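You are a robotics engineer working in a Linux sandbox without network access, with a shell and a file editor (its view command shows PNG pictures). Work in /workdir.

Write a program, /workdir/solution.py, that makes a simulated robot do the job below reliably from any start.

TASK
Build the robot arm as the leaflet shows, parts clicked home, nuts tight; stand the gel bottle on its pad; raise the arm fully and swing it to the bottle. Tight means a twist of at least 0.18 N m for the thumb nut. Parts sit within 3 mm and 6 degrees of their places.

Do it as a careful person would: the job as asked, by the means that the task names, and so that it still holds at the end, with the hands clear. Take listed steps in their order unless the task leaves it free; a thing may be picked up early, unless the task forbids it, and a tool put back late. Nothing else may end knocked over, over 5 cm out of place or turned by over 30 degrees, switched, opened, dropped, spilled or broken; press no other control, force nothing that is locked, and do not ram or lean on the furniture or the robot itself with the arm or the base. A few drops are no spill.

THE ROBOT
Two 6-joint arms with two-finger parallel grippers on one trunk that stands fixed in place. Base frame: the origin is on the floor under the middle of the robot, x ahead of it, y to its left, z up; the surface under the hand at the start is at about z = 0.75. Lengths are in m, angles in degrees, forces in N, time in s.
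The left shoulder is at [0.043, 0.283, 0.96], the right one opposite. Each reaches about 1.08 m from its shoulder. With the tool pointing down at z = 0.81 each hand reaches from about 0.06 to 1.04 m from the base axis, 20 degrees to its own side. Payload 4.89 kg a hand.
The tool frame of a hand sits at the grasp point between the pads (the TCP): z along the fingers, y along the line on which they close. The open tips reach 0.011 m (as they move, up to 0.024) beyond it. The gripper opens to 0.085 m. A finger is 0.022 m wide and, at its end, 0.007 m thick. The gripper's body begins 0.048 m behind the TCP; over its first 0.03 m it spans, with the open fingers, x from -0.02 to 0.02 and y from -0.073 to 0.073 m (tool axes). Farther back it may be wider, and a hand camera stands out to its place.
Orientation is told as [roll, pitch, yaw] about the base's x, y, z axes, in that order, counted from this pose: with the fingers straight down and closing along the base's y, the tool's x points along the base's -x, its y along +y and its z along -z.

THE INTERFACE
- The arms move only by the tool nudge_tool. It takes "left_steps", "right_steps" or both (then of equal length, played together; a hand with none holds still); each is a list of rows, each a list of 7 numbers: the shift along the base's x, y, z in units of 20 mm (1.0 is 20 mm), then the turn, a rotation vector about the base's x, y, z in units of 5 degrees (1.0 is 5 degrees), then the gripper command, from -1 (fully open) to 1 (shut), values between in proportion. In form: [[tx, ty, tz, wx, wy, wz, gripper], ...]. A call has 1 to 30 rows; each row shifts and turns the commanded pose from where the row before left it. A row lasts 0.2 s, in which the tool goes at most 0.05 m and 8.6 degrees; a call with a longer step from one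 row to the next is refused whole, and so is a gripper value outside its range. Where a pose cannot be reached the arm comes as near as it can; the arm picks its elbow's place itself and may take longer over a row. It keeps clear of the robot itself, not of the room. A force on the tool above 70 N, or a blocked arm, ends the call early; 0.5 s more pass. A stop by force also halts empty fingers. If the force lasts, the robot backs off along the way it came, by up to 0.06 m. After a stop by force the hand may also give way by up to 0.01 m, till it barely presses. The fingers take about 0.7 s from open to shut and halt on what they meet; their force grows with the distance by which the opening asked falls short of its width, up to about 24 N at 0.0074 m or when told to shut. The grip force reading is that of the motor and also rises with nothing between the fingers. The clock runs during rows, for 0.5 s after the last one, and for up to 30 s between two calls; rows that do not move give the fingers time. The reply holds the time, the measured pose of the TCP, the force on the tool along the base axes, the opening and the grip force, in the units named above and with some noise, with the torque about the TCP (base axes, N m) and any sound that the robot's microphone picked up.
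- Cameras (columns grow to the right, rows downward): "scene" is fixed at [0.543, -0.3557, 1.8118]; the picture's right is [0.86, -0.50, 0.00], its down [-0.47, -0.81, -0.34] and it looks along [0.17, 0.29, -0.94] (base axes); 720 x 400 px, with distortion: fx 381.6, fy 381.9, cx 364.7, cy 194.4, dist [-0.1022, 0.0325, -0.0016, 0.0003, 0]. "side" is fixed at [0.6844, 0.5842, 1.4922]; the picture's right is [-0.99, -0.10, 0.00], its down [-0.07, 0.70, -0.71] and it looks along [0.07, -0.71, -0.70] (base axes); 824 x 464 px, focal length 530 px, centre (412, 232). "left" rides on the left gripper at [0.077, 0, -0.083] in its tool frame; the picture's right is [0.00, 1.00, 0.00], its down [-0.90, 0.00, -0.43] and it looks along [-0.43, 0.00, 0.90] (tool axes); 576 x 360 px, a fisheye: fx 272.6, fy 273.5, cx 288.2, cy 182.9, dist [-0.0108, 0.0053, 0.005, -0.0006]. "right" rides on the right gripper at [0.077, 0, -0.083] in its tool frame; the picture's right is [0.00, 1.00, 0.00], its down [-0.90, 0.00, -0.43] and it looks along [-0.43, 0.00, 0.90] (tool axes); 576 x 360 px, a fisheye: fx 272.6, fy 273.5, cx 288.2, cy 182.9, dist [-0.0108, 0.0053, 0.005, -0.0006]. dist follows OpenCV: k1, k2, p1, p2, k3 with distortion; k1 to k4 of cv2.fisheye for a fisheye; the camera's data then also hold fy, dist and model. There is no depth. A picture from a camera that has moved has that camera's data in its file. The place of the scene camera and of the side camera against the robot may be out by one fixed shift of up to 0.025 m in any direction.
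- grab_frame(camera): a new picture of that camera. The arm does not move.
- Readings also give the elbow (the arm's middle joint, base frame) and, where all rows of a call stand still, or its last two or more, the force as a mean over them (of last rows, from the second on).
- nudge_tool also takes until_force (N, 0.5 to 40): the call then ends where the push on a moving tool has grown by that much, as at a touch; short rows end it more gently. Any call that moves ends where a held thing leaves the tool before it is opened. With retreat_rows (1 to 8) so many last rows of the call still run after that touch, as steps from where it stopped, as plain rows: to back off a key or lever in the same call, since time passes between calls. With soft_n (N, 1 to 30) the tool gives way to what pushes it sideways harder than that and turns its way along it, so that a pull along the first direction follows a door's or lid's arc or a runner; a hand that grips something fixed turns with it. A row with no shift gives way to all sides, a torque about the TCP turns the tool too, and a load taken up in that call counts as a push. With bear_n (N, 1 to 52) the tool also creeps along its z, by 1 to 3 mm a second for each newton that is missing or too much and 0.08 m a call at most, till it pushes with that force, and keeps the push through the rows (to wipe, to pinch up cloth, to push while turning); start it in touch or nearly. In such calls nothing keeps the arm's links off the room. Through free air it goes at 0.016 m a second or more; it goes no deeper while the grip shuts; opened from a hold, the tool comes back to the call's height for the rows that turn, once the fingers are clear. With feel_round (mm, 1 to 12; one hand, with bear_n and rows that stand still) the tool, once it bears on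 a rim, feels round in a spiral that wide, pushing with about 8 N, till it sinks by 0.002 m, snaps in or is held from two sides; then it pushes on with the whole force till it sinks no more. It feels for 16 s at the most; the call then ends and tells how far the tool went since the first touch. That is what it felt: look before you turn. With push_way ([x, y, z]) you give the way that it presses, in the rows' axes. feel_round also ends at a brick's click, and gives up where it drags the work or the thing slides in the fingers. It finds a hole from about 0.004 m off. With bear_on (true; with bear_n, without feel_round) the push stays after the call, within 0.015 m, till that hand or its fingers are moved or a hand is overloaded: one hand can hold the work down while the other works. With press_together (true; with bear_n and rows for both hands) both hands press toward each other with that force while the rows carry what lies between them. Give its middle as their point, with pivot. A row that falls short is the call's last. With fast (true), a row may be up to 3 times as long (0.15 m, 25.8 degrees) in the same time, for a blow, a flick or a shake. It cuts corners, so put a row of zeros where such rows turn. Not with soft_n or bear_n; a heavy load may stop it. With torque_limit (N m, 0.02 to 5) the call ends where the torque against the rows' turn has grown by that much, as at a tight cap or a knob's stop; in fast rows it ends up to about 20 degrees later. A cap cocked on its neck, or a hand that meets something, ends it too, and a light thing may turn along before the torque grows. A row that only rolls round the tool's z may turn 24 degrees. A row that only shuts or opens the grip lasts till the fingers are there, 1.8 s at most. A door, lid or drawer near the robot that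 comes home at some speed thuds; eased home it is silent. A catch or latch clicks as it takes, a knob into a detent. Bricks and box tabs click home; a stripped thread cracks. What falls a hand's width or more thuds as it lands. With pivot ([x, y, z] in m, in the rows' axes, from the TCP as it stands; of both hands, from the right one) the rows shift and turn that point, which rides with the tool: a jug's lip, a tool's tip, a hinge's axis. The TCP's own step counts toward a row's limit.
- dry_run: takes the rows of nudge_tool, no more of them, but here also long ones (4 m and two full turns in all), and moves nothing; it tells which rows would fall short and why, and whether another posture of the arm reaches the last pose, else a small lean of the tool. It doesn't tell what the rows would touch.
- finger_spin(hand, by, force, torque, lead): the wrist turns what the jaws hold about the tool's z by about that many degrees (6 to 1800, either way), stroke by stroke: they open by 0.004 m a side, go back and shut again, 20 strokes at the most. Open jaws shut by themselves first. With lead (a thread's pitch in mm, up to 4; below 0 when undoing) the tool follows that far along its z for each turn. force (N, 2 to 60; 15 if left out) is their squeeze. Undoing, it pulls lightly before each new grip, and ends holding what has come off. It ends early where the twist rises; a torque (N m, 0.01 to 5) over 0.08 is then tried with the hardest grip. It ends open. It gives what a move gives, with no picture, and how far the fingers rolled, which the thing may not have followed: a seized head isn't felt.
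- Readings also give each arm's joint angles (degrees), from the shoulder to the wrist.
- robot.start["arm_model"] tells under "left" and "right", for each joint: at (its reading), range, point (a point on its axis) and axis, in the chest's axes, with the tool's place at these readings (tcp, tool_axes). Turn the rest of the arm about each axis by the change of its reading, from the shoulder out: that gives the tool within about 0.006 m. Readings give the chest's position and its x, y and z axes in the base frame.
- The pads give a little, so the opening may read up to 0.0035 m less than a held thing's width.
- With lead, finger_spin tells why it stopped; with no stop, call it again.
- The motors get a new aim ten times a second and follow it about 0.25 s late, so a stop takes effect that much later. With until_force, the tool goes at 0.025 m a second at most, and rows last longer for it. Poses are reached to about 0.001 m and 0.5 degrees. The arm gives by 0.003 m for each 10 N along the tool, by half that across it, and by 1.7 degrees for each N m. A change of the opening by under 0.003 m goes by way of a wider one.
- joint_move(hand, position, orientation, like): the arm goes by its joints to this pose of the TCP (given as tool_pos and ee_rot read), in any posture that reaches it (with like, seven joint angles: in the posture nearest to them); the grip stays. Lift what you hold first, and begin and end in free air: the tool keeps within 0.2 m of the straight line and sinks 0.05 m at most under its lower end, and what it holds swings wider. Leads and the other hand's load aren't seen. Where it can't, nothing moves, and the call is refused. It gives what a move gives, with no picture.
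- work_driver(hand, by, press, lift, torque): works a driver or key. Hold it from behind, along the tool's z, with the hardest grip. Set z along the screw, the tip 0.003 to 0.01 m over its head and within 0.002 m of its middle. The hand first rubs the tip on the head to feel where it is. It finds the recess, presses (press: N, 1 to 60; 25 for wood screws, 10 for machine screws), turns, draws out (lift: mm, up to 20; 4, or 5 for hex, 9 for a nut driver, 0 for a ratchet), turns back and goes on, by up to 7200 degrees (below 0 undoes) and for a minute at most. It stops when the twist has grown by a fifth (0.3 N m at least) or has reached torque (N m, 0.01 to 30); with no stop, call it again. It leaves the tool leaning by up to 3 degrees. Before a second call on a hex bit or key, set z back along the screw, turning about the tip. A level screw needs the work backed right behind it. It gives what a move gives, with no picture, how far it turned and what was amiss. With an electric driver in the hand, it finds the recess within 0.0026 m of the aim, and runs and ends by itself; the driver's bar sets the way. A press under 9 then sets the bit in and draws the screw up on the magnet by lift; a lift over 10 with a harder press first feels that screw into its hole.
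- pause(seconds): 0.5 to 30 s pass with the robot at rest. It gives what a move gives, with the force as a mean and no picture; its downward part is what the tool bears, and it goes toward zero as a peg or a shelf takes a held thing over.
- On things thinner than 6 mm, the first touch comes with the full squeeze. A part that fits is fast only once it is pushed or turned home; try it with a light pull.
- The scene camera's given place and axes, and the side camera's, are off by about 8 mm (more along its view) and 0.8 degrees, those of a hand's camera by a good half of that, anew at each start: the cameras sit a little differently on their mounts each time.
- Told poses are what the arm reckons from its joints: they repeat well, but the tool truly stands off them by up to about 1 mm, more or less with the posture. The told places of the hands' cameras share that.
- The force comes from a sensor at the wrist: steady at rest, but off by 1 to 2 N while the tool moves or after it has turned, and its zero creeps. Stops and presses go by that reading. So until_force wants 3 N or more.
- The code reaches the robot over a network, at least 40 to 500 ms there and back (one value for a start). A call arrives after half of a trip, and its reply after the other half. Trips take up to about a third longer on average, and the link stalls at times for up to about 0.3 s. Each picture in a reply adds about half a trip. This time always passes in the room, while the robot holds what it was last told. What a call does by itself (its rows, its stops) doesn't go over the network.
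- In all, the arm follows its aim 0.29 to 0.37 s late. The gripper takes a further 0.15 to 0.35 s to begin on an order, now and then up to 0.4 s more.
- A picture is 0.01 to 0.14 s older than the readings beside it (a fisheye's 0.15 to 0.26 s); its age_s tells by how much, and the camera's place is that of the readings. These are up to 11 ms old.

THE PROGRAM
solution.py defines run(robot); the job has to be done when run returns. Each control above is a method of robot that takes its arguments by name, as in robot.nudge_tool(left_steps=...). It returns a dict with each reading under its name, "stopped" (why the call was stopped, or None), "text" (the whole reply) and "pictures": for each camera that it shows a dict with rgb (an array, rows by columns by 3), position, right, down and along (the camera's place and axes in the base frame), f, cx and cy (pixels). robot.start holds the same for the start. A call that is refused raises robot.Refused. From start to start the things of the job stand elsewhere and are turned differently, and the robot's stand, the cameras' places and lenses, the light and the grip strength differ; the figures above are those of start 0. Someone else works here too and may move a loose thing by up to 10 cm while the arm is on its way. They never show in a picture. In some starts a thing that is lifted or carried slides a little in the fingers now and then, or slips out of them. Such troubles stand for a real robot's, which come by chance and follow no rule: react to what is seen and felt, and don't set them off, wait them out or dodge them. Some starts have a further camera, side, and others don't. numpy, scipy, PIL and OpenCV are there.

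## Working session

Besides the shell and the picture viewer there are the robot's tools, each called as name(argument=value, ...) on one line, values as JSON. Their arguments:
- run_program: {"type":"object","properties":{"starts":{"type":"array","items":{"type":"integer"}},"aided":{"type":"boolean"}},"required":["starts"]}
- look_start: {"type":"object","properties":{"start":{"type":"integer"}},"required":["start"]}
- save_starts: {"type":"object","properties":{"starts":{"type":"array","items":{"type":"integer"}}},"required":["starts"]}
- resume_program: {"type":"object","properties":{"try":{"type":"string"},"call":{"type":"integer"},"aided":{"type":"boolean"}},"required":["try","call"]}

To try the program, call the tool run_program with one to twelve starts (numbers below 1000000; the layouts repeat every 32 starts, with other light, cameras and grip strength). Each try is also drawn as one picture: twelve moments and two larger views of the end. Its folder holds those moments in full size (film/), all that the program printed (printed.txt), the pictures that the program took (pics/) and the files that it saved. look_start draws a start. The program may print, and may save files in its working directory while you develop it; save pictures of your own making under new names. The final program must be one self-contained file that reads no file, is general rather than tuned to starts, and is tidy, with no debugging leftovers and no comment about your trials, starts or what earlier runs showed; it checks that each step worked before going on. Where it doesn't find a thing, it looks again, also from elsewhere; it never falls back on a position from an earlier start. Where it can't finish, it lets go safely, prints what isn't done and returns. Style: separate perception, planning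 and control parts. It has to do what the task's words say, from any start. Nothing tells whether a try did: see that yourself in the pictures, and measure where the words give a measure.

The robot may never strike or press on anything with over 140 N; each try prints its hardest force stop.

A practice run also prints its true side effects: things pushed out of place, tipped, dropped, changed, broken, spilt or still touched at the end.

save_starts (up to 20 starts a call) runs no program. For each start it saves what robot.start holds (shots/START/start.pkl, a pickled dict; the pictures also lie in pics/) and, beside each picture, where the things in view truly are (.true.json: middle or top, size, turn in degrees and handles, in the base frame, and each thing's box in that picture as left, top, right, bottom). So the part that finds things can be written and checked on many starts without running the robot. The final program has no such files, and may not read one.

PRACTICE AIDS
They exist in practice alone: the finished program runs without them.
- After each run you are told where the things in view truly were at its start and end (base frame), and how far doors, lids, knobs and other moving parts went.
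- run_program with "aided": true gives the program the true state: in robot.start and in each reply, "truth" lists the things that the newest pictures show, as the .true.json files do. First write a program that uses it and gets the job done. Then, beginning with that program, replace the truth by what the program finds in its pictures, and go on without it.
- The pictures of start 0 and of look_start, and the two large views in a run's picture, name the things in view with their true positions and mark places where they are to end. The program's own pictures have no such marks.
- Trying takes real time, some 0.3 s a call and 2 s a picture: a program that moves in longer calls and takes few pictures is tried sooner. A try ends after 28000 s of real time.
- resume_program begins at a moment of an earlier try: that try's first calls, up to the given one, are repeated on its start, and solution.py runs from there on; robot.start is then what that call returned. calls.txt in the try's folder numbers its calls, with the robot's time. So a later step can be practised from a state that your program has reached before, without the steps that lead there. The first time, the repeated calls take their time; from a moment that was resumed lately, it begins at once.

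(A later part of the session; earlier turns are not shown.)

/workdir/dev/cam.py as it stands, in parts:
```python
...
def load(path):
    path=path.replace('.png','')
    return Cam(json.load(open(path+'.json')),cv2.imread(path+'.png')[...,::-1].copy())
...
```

```bash
cd /workdir && cat dev/lib.py dev/mech.py dev/data.py dev/collect.py; cat tmp/cal.py tmp/parts.py; cat tmp/plan.py
```

```text
import glob,json,pickle,sys
for _f in sorted(glob.glob('/workdir/src/*.py')):
    exec(compile(open(_f).read(),_f,'exec'),globals())
def loadpic(path):
    path=path.replace('.png','')
    d=json.load(open(path+'.json')); d['rgb']=cv2.imread(path+'.png')[...,::-1].copy(); return d
def runpics(run,cam):
    return {int(f.split('/')[-1].split('_')[0]):loadpic(f) for f in sorted(glob.glob(f'/workdir/runs/{run}_*/pics/*_{cam}.png')) if '/000_' not in f}
def save(p,rgb): cv2.imwrite(p,np.ascontiguousarray(rgb[...,::-1]))
def tile(ims,cols,out='/workdir/tmp/a.png'):
    h=max(i.shape[0] for i in ims); w=max(i.shape[1] for i in ims)
    ims=[cv2.copyMakeBorder(i,0,h-i.shape[0]+2,0,w-i.shape[1]+2,0) for i in ims]
    while len(ims)%cols: ims.append(np.zeros_like(ims[0]))
    save(out,np.vstack([np.hstack(ims[i:i+cols]) for i in range(0,len(ims),cols)]))
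def draw(view,items,centre=None,half=None,n=400,label='',gamma=0.75):
    """items: [(shape,T)], crop round centre (world) with half size in mm"""
    if centre is None: c=np.array(view.rgb.shape[1::-1])/2; hp=c.copy(); s=n/(2*hp[0])
    else:
        centre=np.array(centre,float); c=view.project(centre); hp=np.ones(2)*half*view.focal[0]/np.linalg.norm(centre-view.eye); s=n/(2*hp[0])
    o=c-hp
    im=cv2.warpAffine(view.rgb,np.array([[s,0,-o[0]*s],[0,s,-o[1]*s]]),(int(2*hp[0]*s),int(2*hp[1]*s)),flags=cv2.INTER_CUBIC)
    im=((im/255.)**gamma*255).astype(np.uint8)
    for k,(sh,T) in enumerate(items):
        ol=Outline(sh,T,view,2,[(a,b,-0.15) for j,(a,b) in enumerate(items) if j!=k])
        if not len(ol.points): continue
        g,w=ol.match(T,1.2)
        for p,q in zip((ol.pixels-o)*s,w/(ol.trust+1e-9)):
            cv2.circle(im,(int(p[0]*8),int(p[1]*8)),7,(0,255,0) if q>0.4 else (255,0,255),-1,cv2.LINE_AA,3)
    cv2.putText(im,str(label),(3,12),0,0.45,(255,255,0))
    return im
def measure(build,P,free,T,views,tfree=(5,5,5,3,3,3),cal=True,percam=0.3,slacks=(3,2,1.5,1,.8,.7,.6,.6),screens=(),show=True):
    """joint fit of shape parameters, pose, mount and small per-view offsets"""
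    P=dict(P); n=len(views); k=len(free); dv=np.zeros((n,6)); T0=T.copy(); P0=dict(P)
    mount=inv(views[0].told)@views[0].pose
    for slack in slacks:
        sh=build(P); E=sh.edges; D=[]
        for f in free:
            Q=dict(P); Q[f]+=1e-4; e=build(Q).edges
            D.append((e[:,:3]-E[:,:3])/1e-4 if e.shape==E.shape else np.zeros((len(E),3)))
        N=np.zeros((k+12+6*n,)*2); g=np.zeros(len(N)); tot=[]
        for i,v in enumerate(views):
            o=Outline(sh,T,v,2*slack+1,screens)
            if not len(o.points): continue
            gap,w=o.match(T,slack); w=w/slack**2; tot.append((gap,w))
            Jp=np.array([o.offset(T,o.points+0.01*d[o.index])/0.01 for d in D]).reshape(k,len(gap)).T
            Jc=-o.rates(T,v.pose); J=np.hstack([Jp,o.rates(T,T),Jc,Jc]); idx=np.r_[0:k+12,k+12+6*i:k+18+6*i]
            N[np.ix_(idx,idx)]+=J.T@(J*w[:,None]); g[idx]+=J.T@(w*gap)
        sd=np.r_[[2]*k,tfree,([5]*3+[1]*3) if cal else [1e-4]*6,np.tile([percam]*3+[percam/4]*3,n)]
        cur=np.r_[[P[f]-P0[f] for f in free],untwist(inv(T0)@T),np.zeros(6),dv.ravel()]
        N+=np.diag(1/sd**2); d=np.linalg.solve(N,g-cur/sd**2)
        for f,x in zip(free,d): P[f]+=x
        T=T@twist(d[k:k+6]); mount=mount@twist(d[k+6:k+12]); dv+=d[k+12:].reshape(n,6)
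        for v,x in zip(views,dv): v.pose=v.told@mount@twist(x)
    gap=np.concatenate([t[0] for t in tot]); w=np.concatenate([t[1] for t in tot])
    if show:
        s=np.sqrt(np.diag(np.linalg.inv(N)))
        print('rms',round(float(np.sqrt((w*gap**2).sum()/w.sum())),2),'pose',np.round(untwist(T),2),'mount',np.round(untwist(mount),2),'dv',np.round(dv.std(0),2))
        print(', '.join(f'{f}={P[f]:.2f}'+('?' if s[j]>0.3 else '') for j,f in enumerate(free)))
    return P,T
np.set_printoptions(suppress=True,linewidth=200,precision=3)
from lib import *
NAMES={'blue cell':'cell','battery cover':'cover','brass counterweight':'weight','orange shoulder motor':'shoulder','cream wrist motor':'wrist','orange gripper block':'block','jaw':'jaw','teal forearm':'forearm','thumb nut':'nut','hand gel bottle':'bottle','arm base':'base'}
def truth_poses(things):
    out={}
    for t in things:
        k=NAMES.get(t['name'])
        if k: out.setdefault(k,[]).append(shift(t['centre'][0]*1000,t['centre'][1]*1000,t['foot_top_z'][0]*1000)@turn(Z,t['yaw']))
    return out
def start_truth(n):
    th={}
    for f in glob.glob(f'/workdir/shots/{n}/pics/*.true.json'):
        for t in json.load(open(f))['things']: th[(t['name'],tuple(t['centre']))]=t
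    return list(th.values())
SEAT=dict(cell=[shift(-117,-65,15.5),shift(-43,-65,15.5)],cover=[shift(-80,-65,12)],weight=[shift(-141.5,37,67.5)],shoulder=[shift(-100,77.5,21.2)],
 forearm=[shift(22.9,37,67.5)],nut=[shift(-44,37,79),shift(8,37,79)],block=[shift(90.4,37,79)],wrist=[shift(48.2,37,79)],jaw=[shift(111.1,14.5,91.7),shift(111.1,59.5,91.7)],bottle=[shift(*PAD)])
# x, closing angle, width, tip height
GRIP=dict(cell=(0,0,18,2),cover=(0,0,32,8),weight=(0,0,30,3),shoulder=(0,90,36,25),forearm=(0,0,28,2),nut=(0,0,25,3),block=(0,90,28,2),wrist=(0,0,22,2),jaw=(-20.7,0,13,2),bottle=(0,0,25,45))
def log(h,tag,ref=None):
    s=' | '.join(l for l in h.text.split('\n') if not l.startswith(('clock','left_','right_','chest','left joints','right joints','stopped in row','truth')))[:400]
    p=untwist(inv(ref)@h.pose) if ref is not None else untwist(h.pose@inv(DOWN))
    print(f'{tag:10s}',np.round(p,1),'F',np.round(h.force,1),'T',np.round(h.torque,2),'gap %.1f'%h.gap,(h.stopped or '')[:60],s)
def grip(h,o,rest=4):
    h.opening=o; h.follow([],rest)
def up(T,z): T=T.copy(); T[2,3]=z; return T
def choose(H,kind,P,S):
    x,a,w,t=GRIP[kind]; best=None
    for h in H:
        for f in (0,180):
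            for sym in ((0,180) if kind in('cover','weight','shoulder','wrist','block','bottle') else (0,)):
                G=shift(x,0,t+tip_reach(w))@turn(Z,a+f)@DOWN
                Pp=P@turn(Z,sym)
                A,B=Pp@G,S@G
                sc=min(h.arm.slack(up(A,920)),h.arm.slack(up(B,920)),60)-0.2*abs(h.arm.roll(B))-0.1*abs(h.arm.roll(A))+0.05*h.arm.sign*A[1,3]
                if best is None or sc>best[0]: best=(sc,h,G,A,B)
    return best[1:]
def fetch(H,kind,P,S):
    h,G,A,B=choose(H,kind,P,S); w=GRIP[kind][2]
    for o in H:
        if o is not h and np.linalg.norm(o.pose[:3,3]-o.arm.rest[:3,3])>20: o.move(up(o.pose,960),o.arm.rest)
    h.opening=w+16; zs=960 if kind=='bottle' else 930
    h.move(up(h.pose,max(zs,h.pose[2,3])),up(A,zs),shift(0,0,40)@A); h.move(A,step=15,until_force=10)
    grip(h,0)
    h.move(up(A,zs),up(B,zs),shift(0,0,35)@B); log(h,kind,B)
    return h,B
def press(h,B,top=28):
    h.move(shift(0,0,-2)@B,step=4,until_force=4); log(h,' touch',B)
    if 'snap' in h.text: return True
    for n in (8,11,14,17,22,28):
        if n>top: break
        h.follow([],4,bear_n=n)
        if 'snap' in h.text: break
    log(h,f' bear{n}',B); return 'snap' in h.text
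def hands(robot,n):
    if 'arm_model' not in robot.start: robot.start['arm_model']=pickle.load(open(f'/workdir/shots/{n}/start.pkl','rb'))['arm_model']
    return [Hand(robot,'left'),Hand(robot,'right')]
from mech import *
SETS={int(f.split('start')[-1].split('/')[0]):f for f in sorted(glob.glob('/workdir/runs/*/data.pkl'))}
def survey(n,cams=None):
    out,truth=pickle.load(open(SETS[n],'rb')); V=[]
    cams=cams or dict(left=Camera(),right=Camera())
    for o in out:
        v=View(o['pic'],cams[o['side']],o['pose'],o['gap']); v.side=o['side']; v.tag=o['tag']; V.append(v)
    return V,truth,cams
CAL=pickle.load(open('/workdir/tmp/cal.pkl','rb'))
def calibrated(n):
    c,B,board=CAL[n]
    V,truth,cams=survey(n,{k:Camera(*v) for k,v in c.items()})
    return V,truth,blend(B['left'],B['right'],0.5),board
KN={'blue cell':CELL,'battery cover':COVER,'brass counterweight':WEIGHT,'orange shoulder motor':SHOULDER,'cream wrist motor':WRIST,'orange gripper block':BLOCK,'jaw':JAW,'teal forearm':FOREARM,'thumb nut':NUT,'hand gel bottle':BOTTLE}
def nearest_truth(tr,kind,mid):
    c=[(np.linalg.norm((np.array(t['centre'])*1000-mid)[:2]),t) for t in tr if KN.get(t['name']) is kind]
    return min(c,key=lambda x:x[0]) if c else (999,None)
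def world_of(n,clutter=True):
    V,tr,base,board=calibrated(n); W=World(base,board)
    W.parts=[Part(LEAFLET[i],T,f) for i,T,f in pickle.load(open(f'/workdir/tmp/parts{n}.pkl','rb'))]
    if clutter: W.clutter=find_clutter(V,W)
    return W,V,tr
def arms_of(n):
    st=pickle.load(open(f'/workdir/shots/{n}/start.pkl','rb')); return [Arm(st,'left'),Arm(st,'right')]
import sys; sys.path.insert(0,'/workdir/dev')
from lib import *
def run(robot):
    t0=time.time()
    L,R=Hand(robot,'left'),Hand(robot,'right'); out=[]; truth={}
    def shot(h,tag):
        o=robot.grab_frame(camera=h.side)
        for t in o['truth']: truth[(t['name'],round(t['centre'][0],2),round(t['centre'][1],2))]=t
        p=dict(o['pictures'][h.side]); out.append(dict(side=h.side,tag=tag,pose=h.pose,gap=h.gap,pic=p))
    for x,yl,yr in ((550,50,-480),(550,280,-200),(740,280,-200),(880,280,-250),(860,80,-480),(720,50,-480)):
        a=L.arm.path(L.pose,L.arm.drawn_in(shift(x,yl,1000)@DOWN),40); b=R.arm.path(R.pose,R.arm.drawn_in(shift(x,yr,1000)@DOWN),40)
        n=max(len(a),len(b))+1; a+=[a[-1]]*(n-len(a)); b+=[b[-1]]*(n-len(b))
        o=robot.nudge_tool(left_steps=L.rows(a),right_steps=R.rows(b)); L.read(o); R.read(o)
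        if o['stopped']: print(o['stopped'])
        shot(L,'survey'); shot(R,'survey')
    b=[t for t in truth.values() if t['name']=='arm base'][0]
    c=np.array(b['centre'])*1000
    R.move(R.arm.rest)
    for h in (L,R):
        for bearing,slant in ((80,25),(0,40),(-85,35)):
            T=h.arm.drawn_in(h.arm.look_pose(c+[0,40*h.arm.sign,0],240,bearing,slant))
            h.move(T); shot(h,'cal')
        h.move(h.arm.rest)
    pickle.dump((out,list(truth.values())),open('data.pkl','wb'))
    print(t0%10000,time.time()-t0)
import sys; sys.path.insert(0,'/workdir/dev')
from data import *
res=pickle.load(open('tmp/boot.pkl','rb')); out={}
for n in sorted(SETS):
    V,tr,cams=survey(n); base=truth_poses(tr)['base'][0]; t=time.time()
    for sd in cams: balance(cams[sd],[v for v in V[:12] if v.side==sd])
    T=find_base(V[:12]); t1=time.time()-t
    if T is None: print(n,'none'); continue
    s=f'{n} {np.round(untwist(inv(base)@T)[[0,1,5]],1)} {Matcher(BASE,[Evidence(v) for v in V[:12]]).agreement(T)[0]:.2f}'; B={}
    for sd in cams:
        f=calibrate(cams[sd],[v for v in V if v.side==sd],T); B[sd]=f.pose
        s+=f' | {np.round(untwist(inv(base)@f.pose)[[0,1,2,5]],1)} {f.support:.2f} {np.round(cams[sd].cast,2)}'
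    t=time.time(); bd=find_board([Evidence(v,[(BASE,f.pose)]) for v in V[:12]],f.pose)
    print(s,'board',np.round(untwist(bd)[[0,1,5]],1),f'{time.time()-t:.1f}')
    out[n]=({k:(c.mount,c.cast) for k,c in cams.items()},B,bd)
pickle.dump(out,open('tmp/cal.pkl','wb'))
import sys; sys.path.insert(0,'/workdir/dev')
from data import *
ALL=[CELL,CELL,COVER,WEIGHT,SHOULDER,FOREARM,NUT,NUT,BLOCK,WRIST,JAW,JAW,BOTTLE]
import lib
_c=lib.candidates
def cand(k,e,w,*a):
    r=list(_c(k,e,w,*a)); w.log+=r; return r
lib.candidates=cand
for n in map(int,sys.argv[1:]):
    V,tr,base,board=calibrated(n); W=World(base,board); t=time.time()
    W.log=[]
    miss=find_parts(ALL,V,W)
    s=''
    for p in sorted(W.parts,key=lambda p:ALL.index(p.kind)):
        d,q=nearest_truth(tr,p.kind,p.middle); tilt=angle(p.pose[:3,2],Z)
        s+=f' {p.kind.name.split()[-1][:4]} {p.merit:.2f}'+(f'[d{d:.0f}]' if d>3 else '')+(f'[t{tilt:.0f}/{q["tilt"]}]' if abs(tilt-q['tilt'])>6 and p.kind is not CELL else '')
    false=max([(p.merit,p.kind.name) for p in W.log if min(nearest_truth(tr,k,p.middle)[0] for k in ALL)>25]+[(0,'')])
    print(n,f'{time.time()-t:.0f}s',s,'MISS',[(k.name,float(round(max([p.merit for p in W.log if p.kind is k and nearest_truth(tr,k,p.middle)[0]<10 and p not in W.parts]+[0]),2))) for k in miss],'false %.2f %s'%false,flush=True)
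    pickle.dump([(ALL.index(p.kind),p.pose,p.flat) for p in W.parts],open(f'tmp/parts{n}.pkl','wb'))
import sys; sys.path.insert(0,'/workdir/dev')
from data import *
def desc(tr):
    a,b=tr.start@tr.grasp,tr.goal@tr.grasp
    return f"{tr.arm.side[0]}w{tr.width:.0f}/{angle(a[:3,2],-Z):.0f}/{angle(b[:3,2],-Z):.0f}"+('' if tr.seat is not None else f">")
for n in map(int,sys.argv[1:]):
    W,V,tr=world_of(n); arms=arms_of(n); s=''; t=time.time()
    for kind in LEAFLET:
        part=[p for p in W.parts if p.kind is kind and p.seat is None][0]
        seats=[q for q in kind.seats if not any(p.seat is not None and np.allclose(p.seat[:3,3],q[:3,3]) for p in W.parts)]
        s+=f' | {kind.name.split()[-1][:4]} '
        for i in range(5):
            tf=plan_transfer(part,seats,W,arms)
            if tf is None: s+='NONE'; part.pose=W.place(seats[0]); part.seat=seats[0]; break
            if i==0: s+=f'{tf.cost:.0f} '
            s+=desc(tf); part.pose=tf.goal; part.flat=True
            if tf.seat is not None: part.seat=tf.seat; break
    print(n,f'{time.time()-t:.0f}s',s,flush=True)
```

```bash
cd /workdir && ls runs | tr '\n' ' '; echo; cat runs/014*/printed.txt | cut -c1-330 | head -90
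```

```text
002_start3 004_start19 005_start19 006_start19 007_start28 008_start17 009_start17 010_start6 010_start7 011_start7 012_start7 013_start7 014_start7 015_start7 016_start0 016_start10 016_start13 016_start14 016_start19 016_start2 016_start21 016_start27 016_start28 016_start4 016_start5 016_start8 
cell       [  0.4  -0.2 -34.8   0.4  -0.2   0. ] F [0.4 0.7 1.8] T [-0.12  0.06  0.05] gap 0.0  
 touch     [ 0.1 -0.1  2.  -0.   0.1  0. ] F [-0.4 -0.4 -0.3] T [ 0.05 -0.02  0.  ] gap 0.0  
 bear28    [-0.1  0.2  5.8 -0.2  0.1  0. ] F [-8.5  5.5 28.7] T [ 0.15  0.16 -0.01] gap 0.0  
cell       [ -0.7   0.  -35.3   0.2  -0.4   0. ] F [0.3 0.  0.6] T [0.01 0.07 0.06] gap 17.7  
 touch     [ 0.6  0.3 -4.2 -0.1 -0.   0.1] F [ 0.1  0.3 -3.3] T [-0.11 -0.01 -0.02] gap 17.7 stopped in row 10 (left hand): the force on the tool changed 
 bear8     [ 0.3  0.3 -0.3 -0.2 -0.   0.1] F [-1.8  1.8  4.9] T [-0.05  0.01  0.  ] gap 17.7  heard: snap
cover      [ -0.5   0.2 -35.6  -0.3   0.3   0. ] F [0.6 0.8 3. ] T [-0.18  0.18  0.06] gap 32.5  
 touch     [ 0.3  0.1  0.3  0.  -0.1  0.1] F [-1.3  1.  -0.2] T [-0.06 -0.12  0.  ] gap 32.5 stopped in row 11 (left hand): the force on the tool changed heard: snap
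weight     [  0.1  -0.2 -34.6   0.2   0.    0. ] F [-1.3  0.5 -1.2] T [-0.09 -0.17  0.  ] gap 30.0  
 touch     [ 1.  -0.4 -7.8  0.2  0.   0. ] F [ 0.8 -1.4 -0.1] T [ 0.01  0.06 -0.01] gap 30.0 stopped in row 10 (right hand): the force on the tool change 
 bear11    [ 1.4 -0.2 -1.1  0.1  0.2  0.1] F [-3.  -6.1  8.8] T [-0.09  0.15 -0.04] gap 30.0  heard: snap
shoulder   [ -0.6   0.3 -35.1  -0.1  -0.1  -0. ] F [ 2.4 -0.6 -0.4] T [ 0.15  0.31 -0.01] gap 35.9  
 touch     [-0.5  0.1 -8.9 -0.1 -0.1 -0. ] F [ 0.1 -0.1  0.5] T [-0.01 -0.01  0.02] gap 35.9 stopped in row 10 (right hand): the force on the tool change 
 bear28    [-0.6  0.1 -8.8  0.  -0.4  0. ] F [-3.7 -0.2 27.6] T [-0.14  0.21 -0.01] gap 35.9  
forearm    [  0.2  -0.1 -35.    0.2  -0.2  -0.4] F [-0.3  0.2 -0.3] T [-0.02 -0.05 -0.01] gap 27.9  
 touch     [ 0.5  0.1 -0.7  0.1 -0.1  0.1] F [ 0.4  0.1 -0.8] T [-0.01  0.1   0.01] gap 27.9 stopped in row 11 (right hand): the force on the tool change 
 bear14    [ 0.4  0.  -0.6  0.1  0.   0.1] F [-2.6 -0.2 10.6] T [-0.1   0.18  0.03] gap 27.9  
nut        [ -0.3   0.7 -35.4   0.2   0.1  -0. ] F [-1.4  0.5  0.1] T [-0.11 -0.19  0.  ] gap 25.3  
 touch     [ 0.   0.2 -6.6  0.2  0.1 -0. ] F [-0.3  0.3  0.7] T [-0.04 -0.05  0.01] gap 25.3 stopped in row 10 (right hand): the force on the tool change 
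 bear11    [ 0.   0.2 -6.5  0.2  0.1 -0. ] F [-2.4 -0.4  7.4] T [-0.06 -0.02 -0.01] gap 25.3  
spin       [   0.9    0.7   -4.8   -1.2   -0.4 -130.2] F [ 6.2 -2.7  0.6] T [ 0.56  0.83 -0.04] gap 38.0  fingers rolled: 1130.0 | strokes: 7
spin       [   1.     0.6   -3.    -0.6   -0.7 -130.1] F [ 5.5 -1.8  0.8] T [ 0.42  0.74 -0.04] gap 38.0  fingers rolled: 900.0 | strokes: 6
spin       [  1.2   0.9  -2.6  -0.    0.9 161.8] F [ 4.8 -1.7  0.4] T [ 0.36  0.65 -0.03] gap 37.6 the twist at the wrist rose to the torque asked for fingers rolled: 128.0 | strokes: 3 | stopped: the twist at the wrist rose to the torque asked for
nut        [ -0.3   0.3 -35.2   0.2   0.    0.3] F [-3.3  0.5 -0.7] T [-0.16 -0.45  0.  ] gap 25.3  
 touch     [  0.    0.4 -11.6   0.1   0.1   0.4] F [ 0.4  0.1 -0.7] T [-0.1   0.06  0.  ] gap 25.3 stopped in row 8 (right hand): the force on the tool changed 
 bear11    [ 0.6  0.5 -6.6 -0.1 -0.2 -0.2] F [-4.4 -2.6 10.2] T [-0.13  0.11  0.01] gap 25.3  
spin       [   0.6    0.3   -4.    -0.6    0.5 -120.4] F [ 6.7 -1.7  1.5] T [ 0.41  0.89 -0.02] gap 38.0  fingers rolled: 1140.0 | strokes: 7
spin       [   0.6    0.8   -2.3   -0.5    0.7 -120.2] F [ 7.1 -2.1  1.1] T [ 0.46  0.98 -0.03] gap 37.6  fingers rolled: 900.0 | strokes: 6
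spin       [  0.9   2.4  -2.1   0.5  -0.4 164.1] F [ 5.5 -1.2  1. ] T [ 0.31  0.73 -0.02] gap 37.2 the twist at the wrist rose to the torque asked for fingers rolled: 128.0 | strokes: 3 | stopped: the twist at the wrist rose to the torque asked for
block      [ 31.1 423.7 -50.9  -0.4  -0.5  35.1] F [-0.2  0.  -0.5] T [-0.01 -0.03  0.01] gap 0.0  right hand out of reach, approached as far as the arm can: row 1 (row 1: joint 3 at its end (1 is at the shoulder); short by 0.037 m and 4.0 degrees)
 touch     [  6.3 100.3 -10.7  -0.6   0.1   7.6] F [0.1 0.4 1.2] T [ 0.04 -0.01  0.  ] gap 0.0 stopped in row 3 (right hand): the force on the tool changed 
 bear28    [  5.6 100.8  -5.8   0.   -0.3   7.4] F [-7.2 -2.  27.1] T [-0.14  0.05 -0.14] gap 0.0  
wrist      [ -0.6  -0.5 -35.    0.2  -0.1   0. ] F [-4.7  1.7 -0.8] T [-0.35 -0.61  0.02] gap 22.0  
 touch     [ 0.8 -0.2 -0.7  0.2  0.   0. ] F [-0.3 -0.5 -1. ] T [-0.09 -0.07  0.01] gap 22.0 stopped in row 11 (right hand): the force on the tool change heard: snap
jaw        [  0.4  -0.3 -34.9  -0.1  -0.    0.1] F [-0.3  0.8 -0.3] T [-0.13 -0.03 -0.01] gap 12.7  
 touch     [ 0.2 -0.2  2.1 -0.1 -0.   0.1] F [-0.1 -0.3  0.3] T [ 0.04 -0.03  0.  ] gap 12.7  
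 bear28    [ 0.4 -0.8 14.9  0.5  0.   0.1] F [-5.4 -3.2 27.7] T [ 0.14 -0.07  0.01] gap 12.7  
jaw        [  0.8  -1.1 -34.7   0.1  -0.3   0. ] F [ 5.7 -1.9  1.3] T [ 0.43  0.74 -0.04] gap 12.7  
 touch     [-0.3  0.2  2.6  0.1  0.2 -0. ] F [-0.1 -0.2 -0.6] T [ 0.    0.   -0.02] gap 12.7  
 bear28    [-0.4  0.1 15.3  0.3  0.1 -0. ] F [-5.7 -0.9 28.3] T [0.   0.46 0.01] gap 12.7  
bottle     [ -0.2   0.6 -35.    0.1   0.    0. ] F [ 1.1 -0.5  0.1] T [0.1  0.14 0.  ] gap 24.3  
 touch     [-0.3 -0.7 -0.2  0.1 -0.1  0. ] F [-0.1  0.5  0.7] T [-0.08 -0.03  0.  ] gap 24.3 stopped in row 11 (right hand): the force on the tool change 
 bear11    [-0.2 -0.6 -0.1  0.  -0.1  0. ] F [-1.7  0.4  6.6] T [-0.09  0.01 -0.02] gap 24.3  
arm        [-0.5  0.7  0.9  0.2  0.3  0.5] F [-3.   2.7 -0.7] T [-0.61 -0.18 -0.17] gap 31.9  
raise5     [-0.5 -0.1  2.4  0.1 -0.5  0. ] F [ 1.7  1.8 -4.4] T [-0.02  0.29 -0.43] gap 31.9  
raise10    [-0.8  0.   1.  -0.2  0.4  0. ] F [-1.4  1.7 -9.2] T [ 0.08 -0.66 -0.26] gap 31.9  
raise15    [-0.7  0.1  1.2 -0.  -0.1  0. ] F [ 1.7  4.4 -9.7] T [-0.07  0.16 -0.32] gap 31.9  
raise20    [-0.7 -0.1  0.7 -0.  -0.1  0. ] F [  5.6   6.6 -14.8] T [-0.05 -0.01 -0.36] gap 31.9  
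raise24    [-0.7  0.4 -0.3 -0.2  0.3  0.2] F [  4.9   8.9 -16. ] T [-0.15 -0.18 -0.29] gap 31.9  heard: click
raise25    [-0.1  0.2  0.9 -0.1 -0.5 -0.1] F [  1.8   7.7 -16.9] T [ 0.22 -0.26 -0.58] gap 31.9  
raise26    [ 0.   0.3  2.2  0.  -0.9 -0.1] F [  0.4   4.6 -20.1] T [ 0.65 -0.1  -0.27] gap 31.9  
raise27    [ 2.2 -0.8  0.4  0.7  0.2  0.2] F [ -0.8   0.  -26.8] T [ 0.45 -0.51 -0.22] gap 31.9  
swing5     [ 0.2 -0.5 -1.7 -0.2  1.1 -0.4] F [  2.2   2.1 -21.7] T [-0.12 -0.13  0.  ] gap 31.9  
swing10    [-0.3  0.1 -1.2 -0.2  0.1 -0.2] F [  2.5   3.3 -19.2] T [-0.11 -0.02 -0.02] gap 31.9  
swing15    [ 1.5  0.1 -2.5  0.1 -0.5 -0.2] F [  1.2   1.7 -23.7] T [ 0.16 -0.08 -0.02] gap 31.9  
swing20    [-0.3  0.4 -1.1 -0.2  0.  -0.1] F [  1.3   0.8 -22.5] T [0.14 0.06 0.02] gap 31.9  
swing23    [-0.2 -0.2 -1.  -0.1  0.  -0.1] F [  1.7   2.3 -22.1] T [0.21 0.05 0.08] gap 31.9  
swing24    [ 0.2 -0.6 -1.1  0.5 -0.1 -0.6] F [  3.    3.5 -21.6] T [0.17 0.11 0.41] gap 31.9  
swing25    [ 2.1 -1.5  0.7 -0.2  0.1 -0.4] F [  4.   -3.9 -18.6] T [0.24 0.17 0.72] gap 31.9  
swing26    [ 1.1 -0.5  0.1 -0.1  0.4 -0.2] F [  3.   -7.9 -17.2] T [0.09 0.08 0.87] gap 31.9  
```

View /workdir/start0/pics/000_side.png

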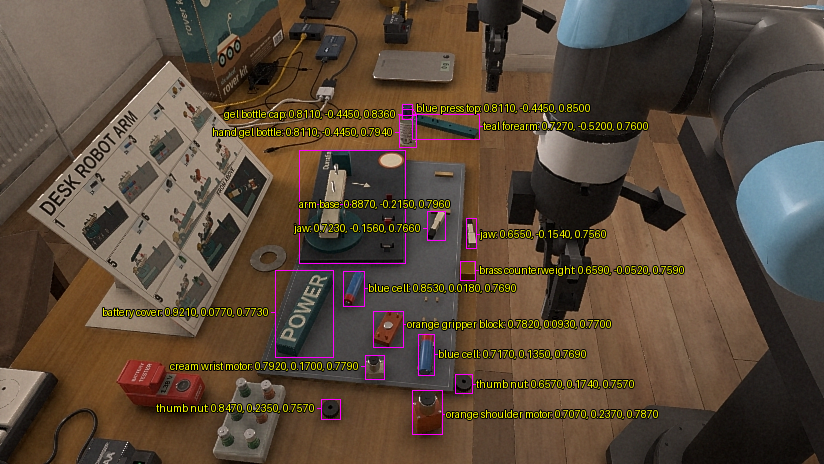

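```bash
cd /workdir && python -c "
import pickle
s=pickle.load(open('shots/7/start.pkl','rb'))
print(s.keys()); print(s['arm_model']['left']['range'], s['arm_model']['left']['at']); print(s['text'][:600])
"; head -5 runs/014*/calls.txt | cut -c1-200; tail -3 runs/014*/calls.txt | cut -c1-200; tail -25 runs/014*/printed.txt | cut -c1-250; cat runs/015*/printed.txt | cut -c1-400 | head -30; nproc; free -g
```

```text
dict_keys(['stopped', 'text', 'clock', 'left_tool_pos', 'left_ee_rot', 'left_ft_force', 'left_wrist_torque', 'left_finger_gap', 'left_finger_force', 'left_joint angles', 'left_elbow', 'right_tool_pos', 'right_ee_rot', 'right_ft_force', 'right_wrist_torque', 'right_finger_gap', 'right_finger_force', 'right_joint angles', 'right_elbow', 'chest position', 'chest axes', 'pictures', 'arm_model'])
[[-170.0, 170.0], [-95.0, 112.0], [0.0, 0.0], [2.0, 164.0], [-66.0, 273.0], [-170.0, 170.0], [-175.0, 175.0]] [3.65, 21.87, 0.0, 81.28, 103.13, 90.02, 3.65]
clock: 0.0
left_tool_pos: [0.6902, 0.2455, 1.0231]
left_ee_rot: [0.0, 0.0, 0.0]
left_ft_force: [0.0, 0.0, 0.0]
left_wrist_torque: [0.0, 0.0, 0.0]
left_finger_gap: 0.0851
left_finger_force: 0.1
left_joint angles: [3.7, 21.9, 0.0, 81.3, 103.1, 90.0, 3.6]
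left_elbow: [0.2179, 0.4028, 1.354]
right_tool_pos: [0.5741, -0.3027, 1.1068]
right_ee_rot: [0.0, 0.1, -0.1]
right_ft_force: [0.0, 0.0, 0.0]
right_wrist_torque: [0.0, 0.0, 0.0]
right_finger_gap: 0.0851
right_finger_force: 0.1
right_joint angles: [-1.8, 2.8, 0.0, 92.4, 95.1, 90.0, -1.8]
right_elbow: [0.081, -0.4141, 1.3852]
chest position: [-0.0,
1 3.6 s nudge_tool
2 8.2 s nudge_tool
3 10.8 s nudge_tool
4 12.7 s nudge_tool
5 16.5 s nudge_tool
175 696.8 s nudge_tool
176 698.3 s nudge_tool
177 698.4 s grab_frame
 touch     [ 0.2 -0.2  2.1 -0.1 -0.   0.1] F [-0.1 -0.3  0.3] T [ 0.04 -0.03  0.  ] gap 12.7  
 bear28    [ 0.4 -0.8 14.9  0.5  0.   0.1] F [-5.4 -3.2 27.7] T [ 0.14 -0.07  0.01] gap 12.7  
jaw        [  0.8  -1.1 -34.7   0.1  -0.3   0. ] F [ 5.7 -1.9  1.3] T [ 0.43  0.74 -0.04] gap 12.7  
 touch     [-0.3  0.2  2.6  0.1  0.2 -0. ] F [-0.1 -0.2 -0.6] T [ 0.    0.   -0.02] gap 12.7  
 bear28    [-0.4  0.1 15.3  0.3  0.1 -0. ] F [-5.7 -0.9 28.3] T [0.   0.46 0.01] gap 12.7  
bottle     [ -0.2   0.6 -35.    0.1   0.    0. ] F [ 1.1 -0.5  0.1] T [0.1  0.14 0.  ] gap 24.3  
 touch     [-0.3 -0.7 -0.2  0.1 -0.1  0. ] F [-0.1  0.5  0.7] T [-0.08 -0.03  0.  ] gap 24.3 stopped in row 11 (right hand): the force on the tool change 
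 bear11    [-0.2 -0.6 -0.1  0.  -0.1  0. ] F [-1.7  0.4  6.6] T [-0.09  0.01 -0.02] gap 24.3  
arm        [-0.5  0.7  0.9  0.2  0.3  0.5] F [-3.   2.7 -0.7] T [-0.61 -0.18 -0.17] gap 31.9  
raise5     [-0.5 -0.1  2.4  0.1 -0.5  0. ] F [ 1.7  1.8 -4.4] T [-0.02  0.29 -0.43] gap 31.9  
raise10    [-0.8  0.   1.  -0.2  0.4  0. ] F [-1.4  1.7 -9.2] T [ 0.08 -0.66 -0.26] gap 31.9  
raise15    [-0.7  0.1  1.2 -0.  -0.1  0. ] F [ 1.7  4.4 -9.7] T [-0.07  0.16 -0.32] gap 31.9  
raise20    [-0.7 -0.1  0.7 -0.  -0.1  0. ] F [  5.6   6.6 -14.8] T [-0.05 -0.01 -0.36] gap 31.9  
raise24    [-0.7  0.4 -0.3 -0.2  0.3  0.2] F [  4.9   8.9 -16. ] T [-0.15 -0.18 -0.29] gap 31.9  heard: click
raise25    [-0.1  0.2  0.9 -0.1 -0.5 -0.1] F [  1.8   7.7 -16.9] T [ 0.22 -0.26 -0.58] gap 31.9  
raise26    [ 0.   0.3  2.2  0.  -0.9 -0.1] F [  0.4   4.6 -20.1] T [ 0.65 -0.1  -0.27] gap 31.9  
raise27    [ 2.2 -0.8  0.4  0.7  0.2  0.2] F [ -0.8   0.  -26.8] T [ 0.45 -0.51 -0.22] gap 31.9  
swing5     [ 0.2 -0.5 -1.7 -0.2  1.1 -0.4] F [  2.2   2.1 -21.7] T [-0.12 -0.13  0.  ] gap 31.9  
swing10    [-0.3  0.1 -1.2 -0.2  0.1 -0.2] F [  2.5   3.3 -19.2] T [-0.11 -0.02 -0.02] gap 31.9  
swing15    [ 1.5  0.1 -2.5  0.1 -0.5 -0.2] F [  1.2   1.7 -23.7] T [ 0.16 -0.08 -0.02] gap 31.9  
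swing20    [-0.3  0.4 -1.1 -0.2  0.  -0.1] F [  1.3   0.8 -22.5] T [0.14 0.06 0.02] gap 31.9  
swing23    [-0.2 -0.2 -1.  -0.1  0.  -0.1] F [  1.7   2.3 -22.1] T [0.21 0.05 0.08] gap 31.9  
swing24    [ 0.2 -0.6 -1.1  0.5 -0.1 -0.6] F [  3.    3.5 -21.6] T [0.17 0.11 0.41] gap 31.9  
swing25    [ 2.1 -1.5  0.7 -0.2  0.1 -0.4] F [  4.   -3.9 -18.6] T [0.24 0.17 0.72] gap 31.9  
swing26    [ 1.1 -0.5  0.1 -0.1  0.4 -0.2] F [  3.   -7.9 -17.2] T [0.09 0.08 0.87] gap 31.9  
dict_keys(['stopped', 'text', 'clock', 'left_tool_pos', 'left_ee_rot', 'left_ft_force', 'left_wrist_torque', 'left_finger_gap', 'left_finger_force', 'left_joint angles', 'left_elbow', 'right_tool_pos', 'right_ee_rot', 'right_ft_force', 'right_wrist_torque', 'right_finger_gap', 'right_finger_force', 'right_joint angles', 'right_elbow', "right joints allow a turn about the tool's z of", 'chest posit
start      [ -0.7  -0.  -35.   -0.1  -0.1  -0. ] F [ 2.4 -0.6 -0.4] T [ 0.15  0.31 -0.01] gap 35.9  
-3,0       [-3.  -0.  -8.6  0.  -0.1  0. ] F [-0.7 -0.2  3.7] T [-0.04  0.    0.  ] gap 35.9  
-2,0       [-1.9 -0.4 -8.6  0.   0.   0. ] F [0.  0.1 2.9] T [-0.06 -0.01  0.  ] gap 35.9  
-1,0       [-0.8  0.3 -8.2  0.5 -0.2  0. ] F [-2.3 -1.5  4.3] T [-0.16  0.21 -0.03] gap 35.9  
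0,0        [-0.1 -1.  -4.6  0.   0.   0. ] F [-0.9 -0.8 -0.6] T [-0.04 -0.04  0.  ] gap 35.9  
1,0        [ 0.6 -0.8 -5.   0.  -0.1  0. ] F [ 1.5 -1.4 -0.7] T [-0.02 -0.11  0.  ] gap 35.9  
2,0        [ 2.2 -0.2 -8.6  0.2 -0.4  0. ] F [-0.5  0.   3.2] T [ 0.01 -0.08  0.  ] gap 35.9  
3,0        [ 3.1 -0.8 -8.8  0.1  0.   0. ] F [-1.4  0.3  4.4] T [-0.09 -0.1   0.  ] gap 35.9  
1,-3       [ 0.9 -2.2 -7.4 -0.2 -0.2 -0. ] F [1.6 2.4 4. ] T [ 0.09 -0.13 -0.01] gap 35.9  
1,-2       [ 0.6 -1.9 -1.9 -0.3 -0.2 -0. ] F [0.  0.1 0.8] T [-0.01 -0.02  0.01] gap 35.9  
1,-1       [ 0.2 -1.2 -0.8  0.1 -0.1  0. ] F [ 0.6 -0.2  2.1] T [-0.07  0.04  0.03] gap 35.9  heard: snap
1,1        [ 1.1  1.2 -8.5  0.1  0.4  0.1] F [-0.3 -0.5  3.8] T [0.   0.07 0.03] gap 35.9  
1,2        [ 1.2  2.7 -8.7  0.1 -0.1  0.1] F [-1.1 -1.1  3.2] T [ 0.1  -0.02  0.01] gap 35.9  
1,3        [ 1.   3.4 -8.9  0.1 -0.1  0. ] F [-0.6 -0.2  3.9] T [-0.04  0.05 -0.01] gap 35.9  
touch      [-1.6  2.  -8.7  0.1  0.   0. ] F [ 0.3  0.3 -0.5] T [-0.01  0.    0.01] gap 35.9 stopped in row 8 (right hand): the force on the tool changed 
feel       [ 0.4 -1.2 -0.7  0.   0.1  0. ] F [ 0.8 -0.5  0.6] T [ 0.01  0.12 -0.01] gap 35.9 stopped in row 4 (right hand): it sank and bears again, or i the right tool went since the first touch: [-0.0021, -0.003, -0.0079] | heard: snap
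stopped in row 4 (right hand): it sank and bears again, or is held from two sides; the commanded pose is now the measured one
2
               total        used        free      shared  buff/cache   available
Mem:               3           0           3           0           0           3
Swap:              0           0           0
```

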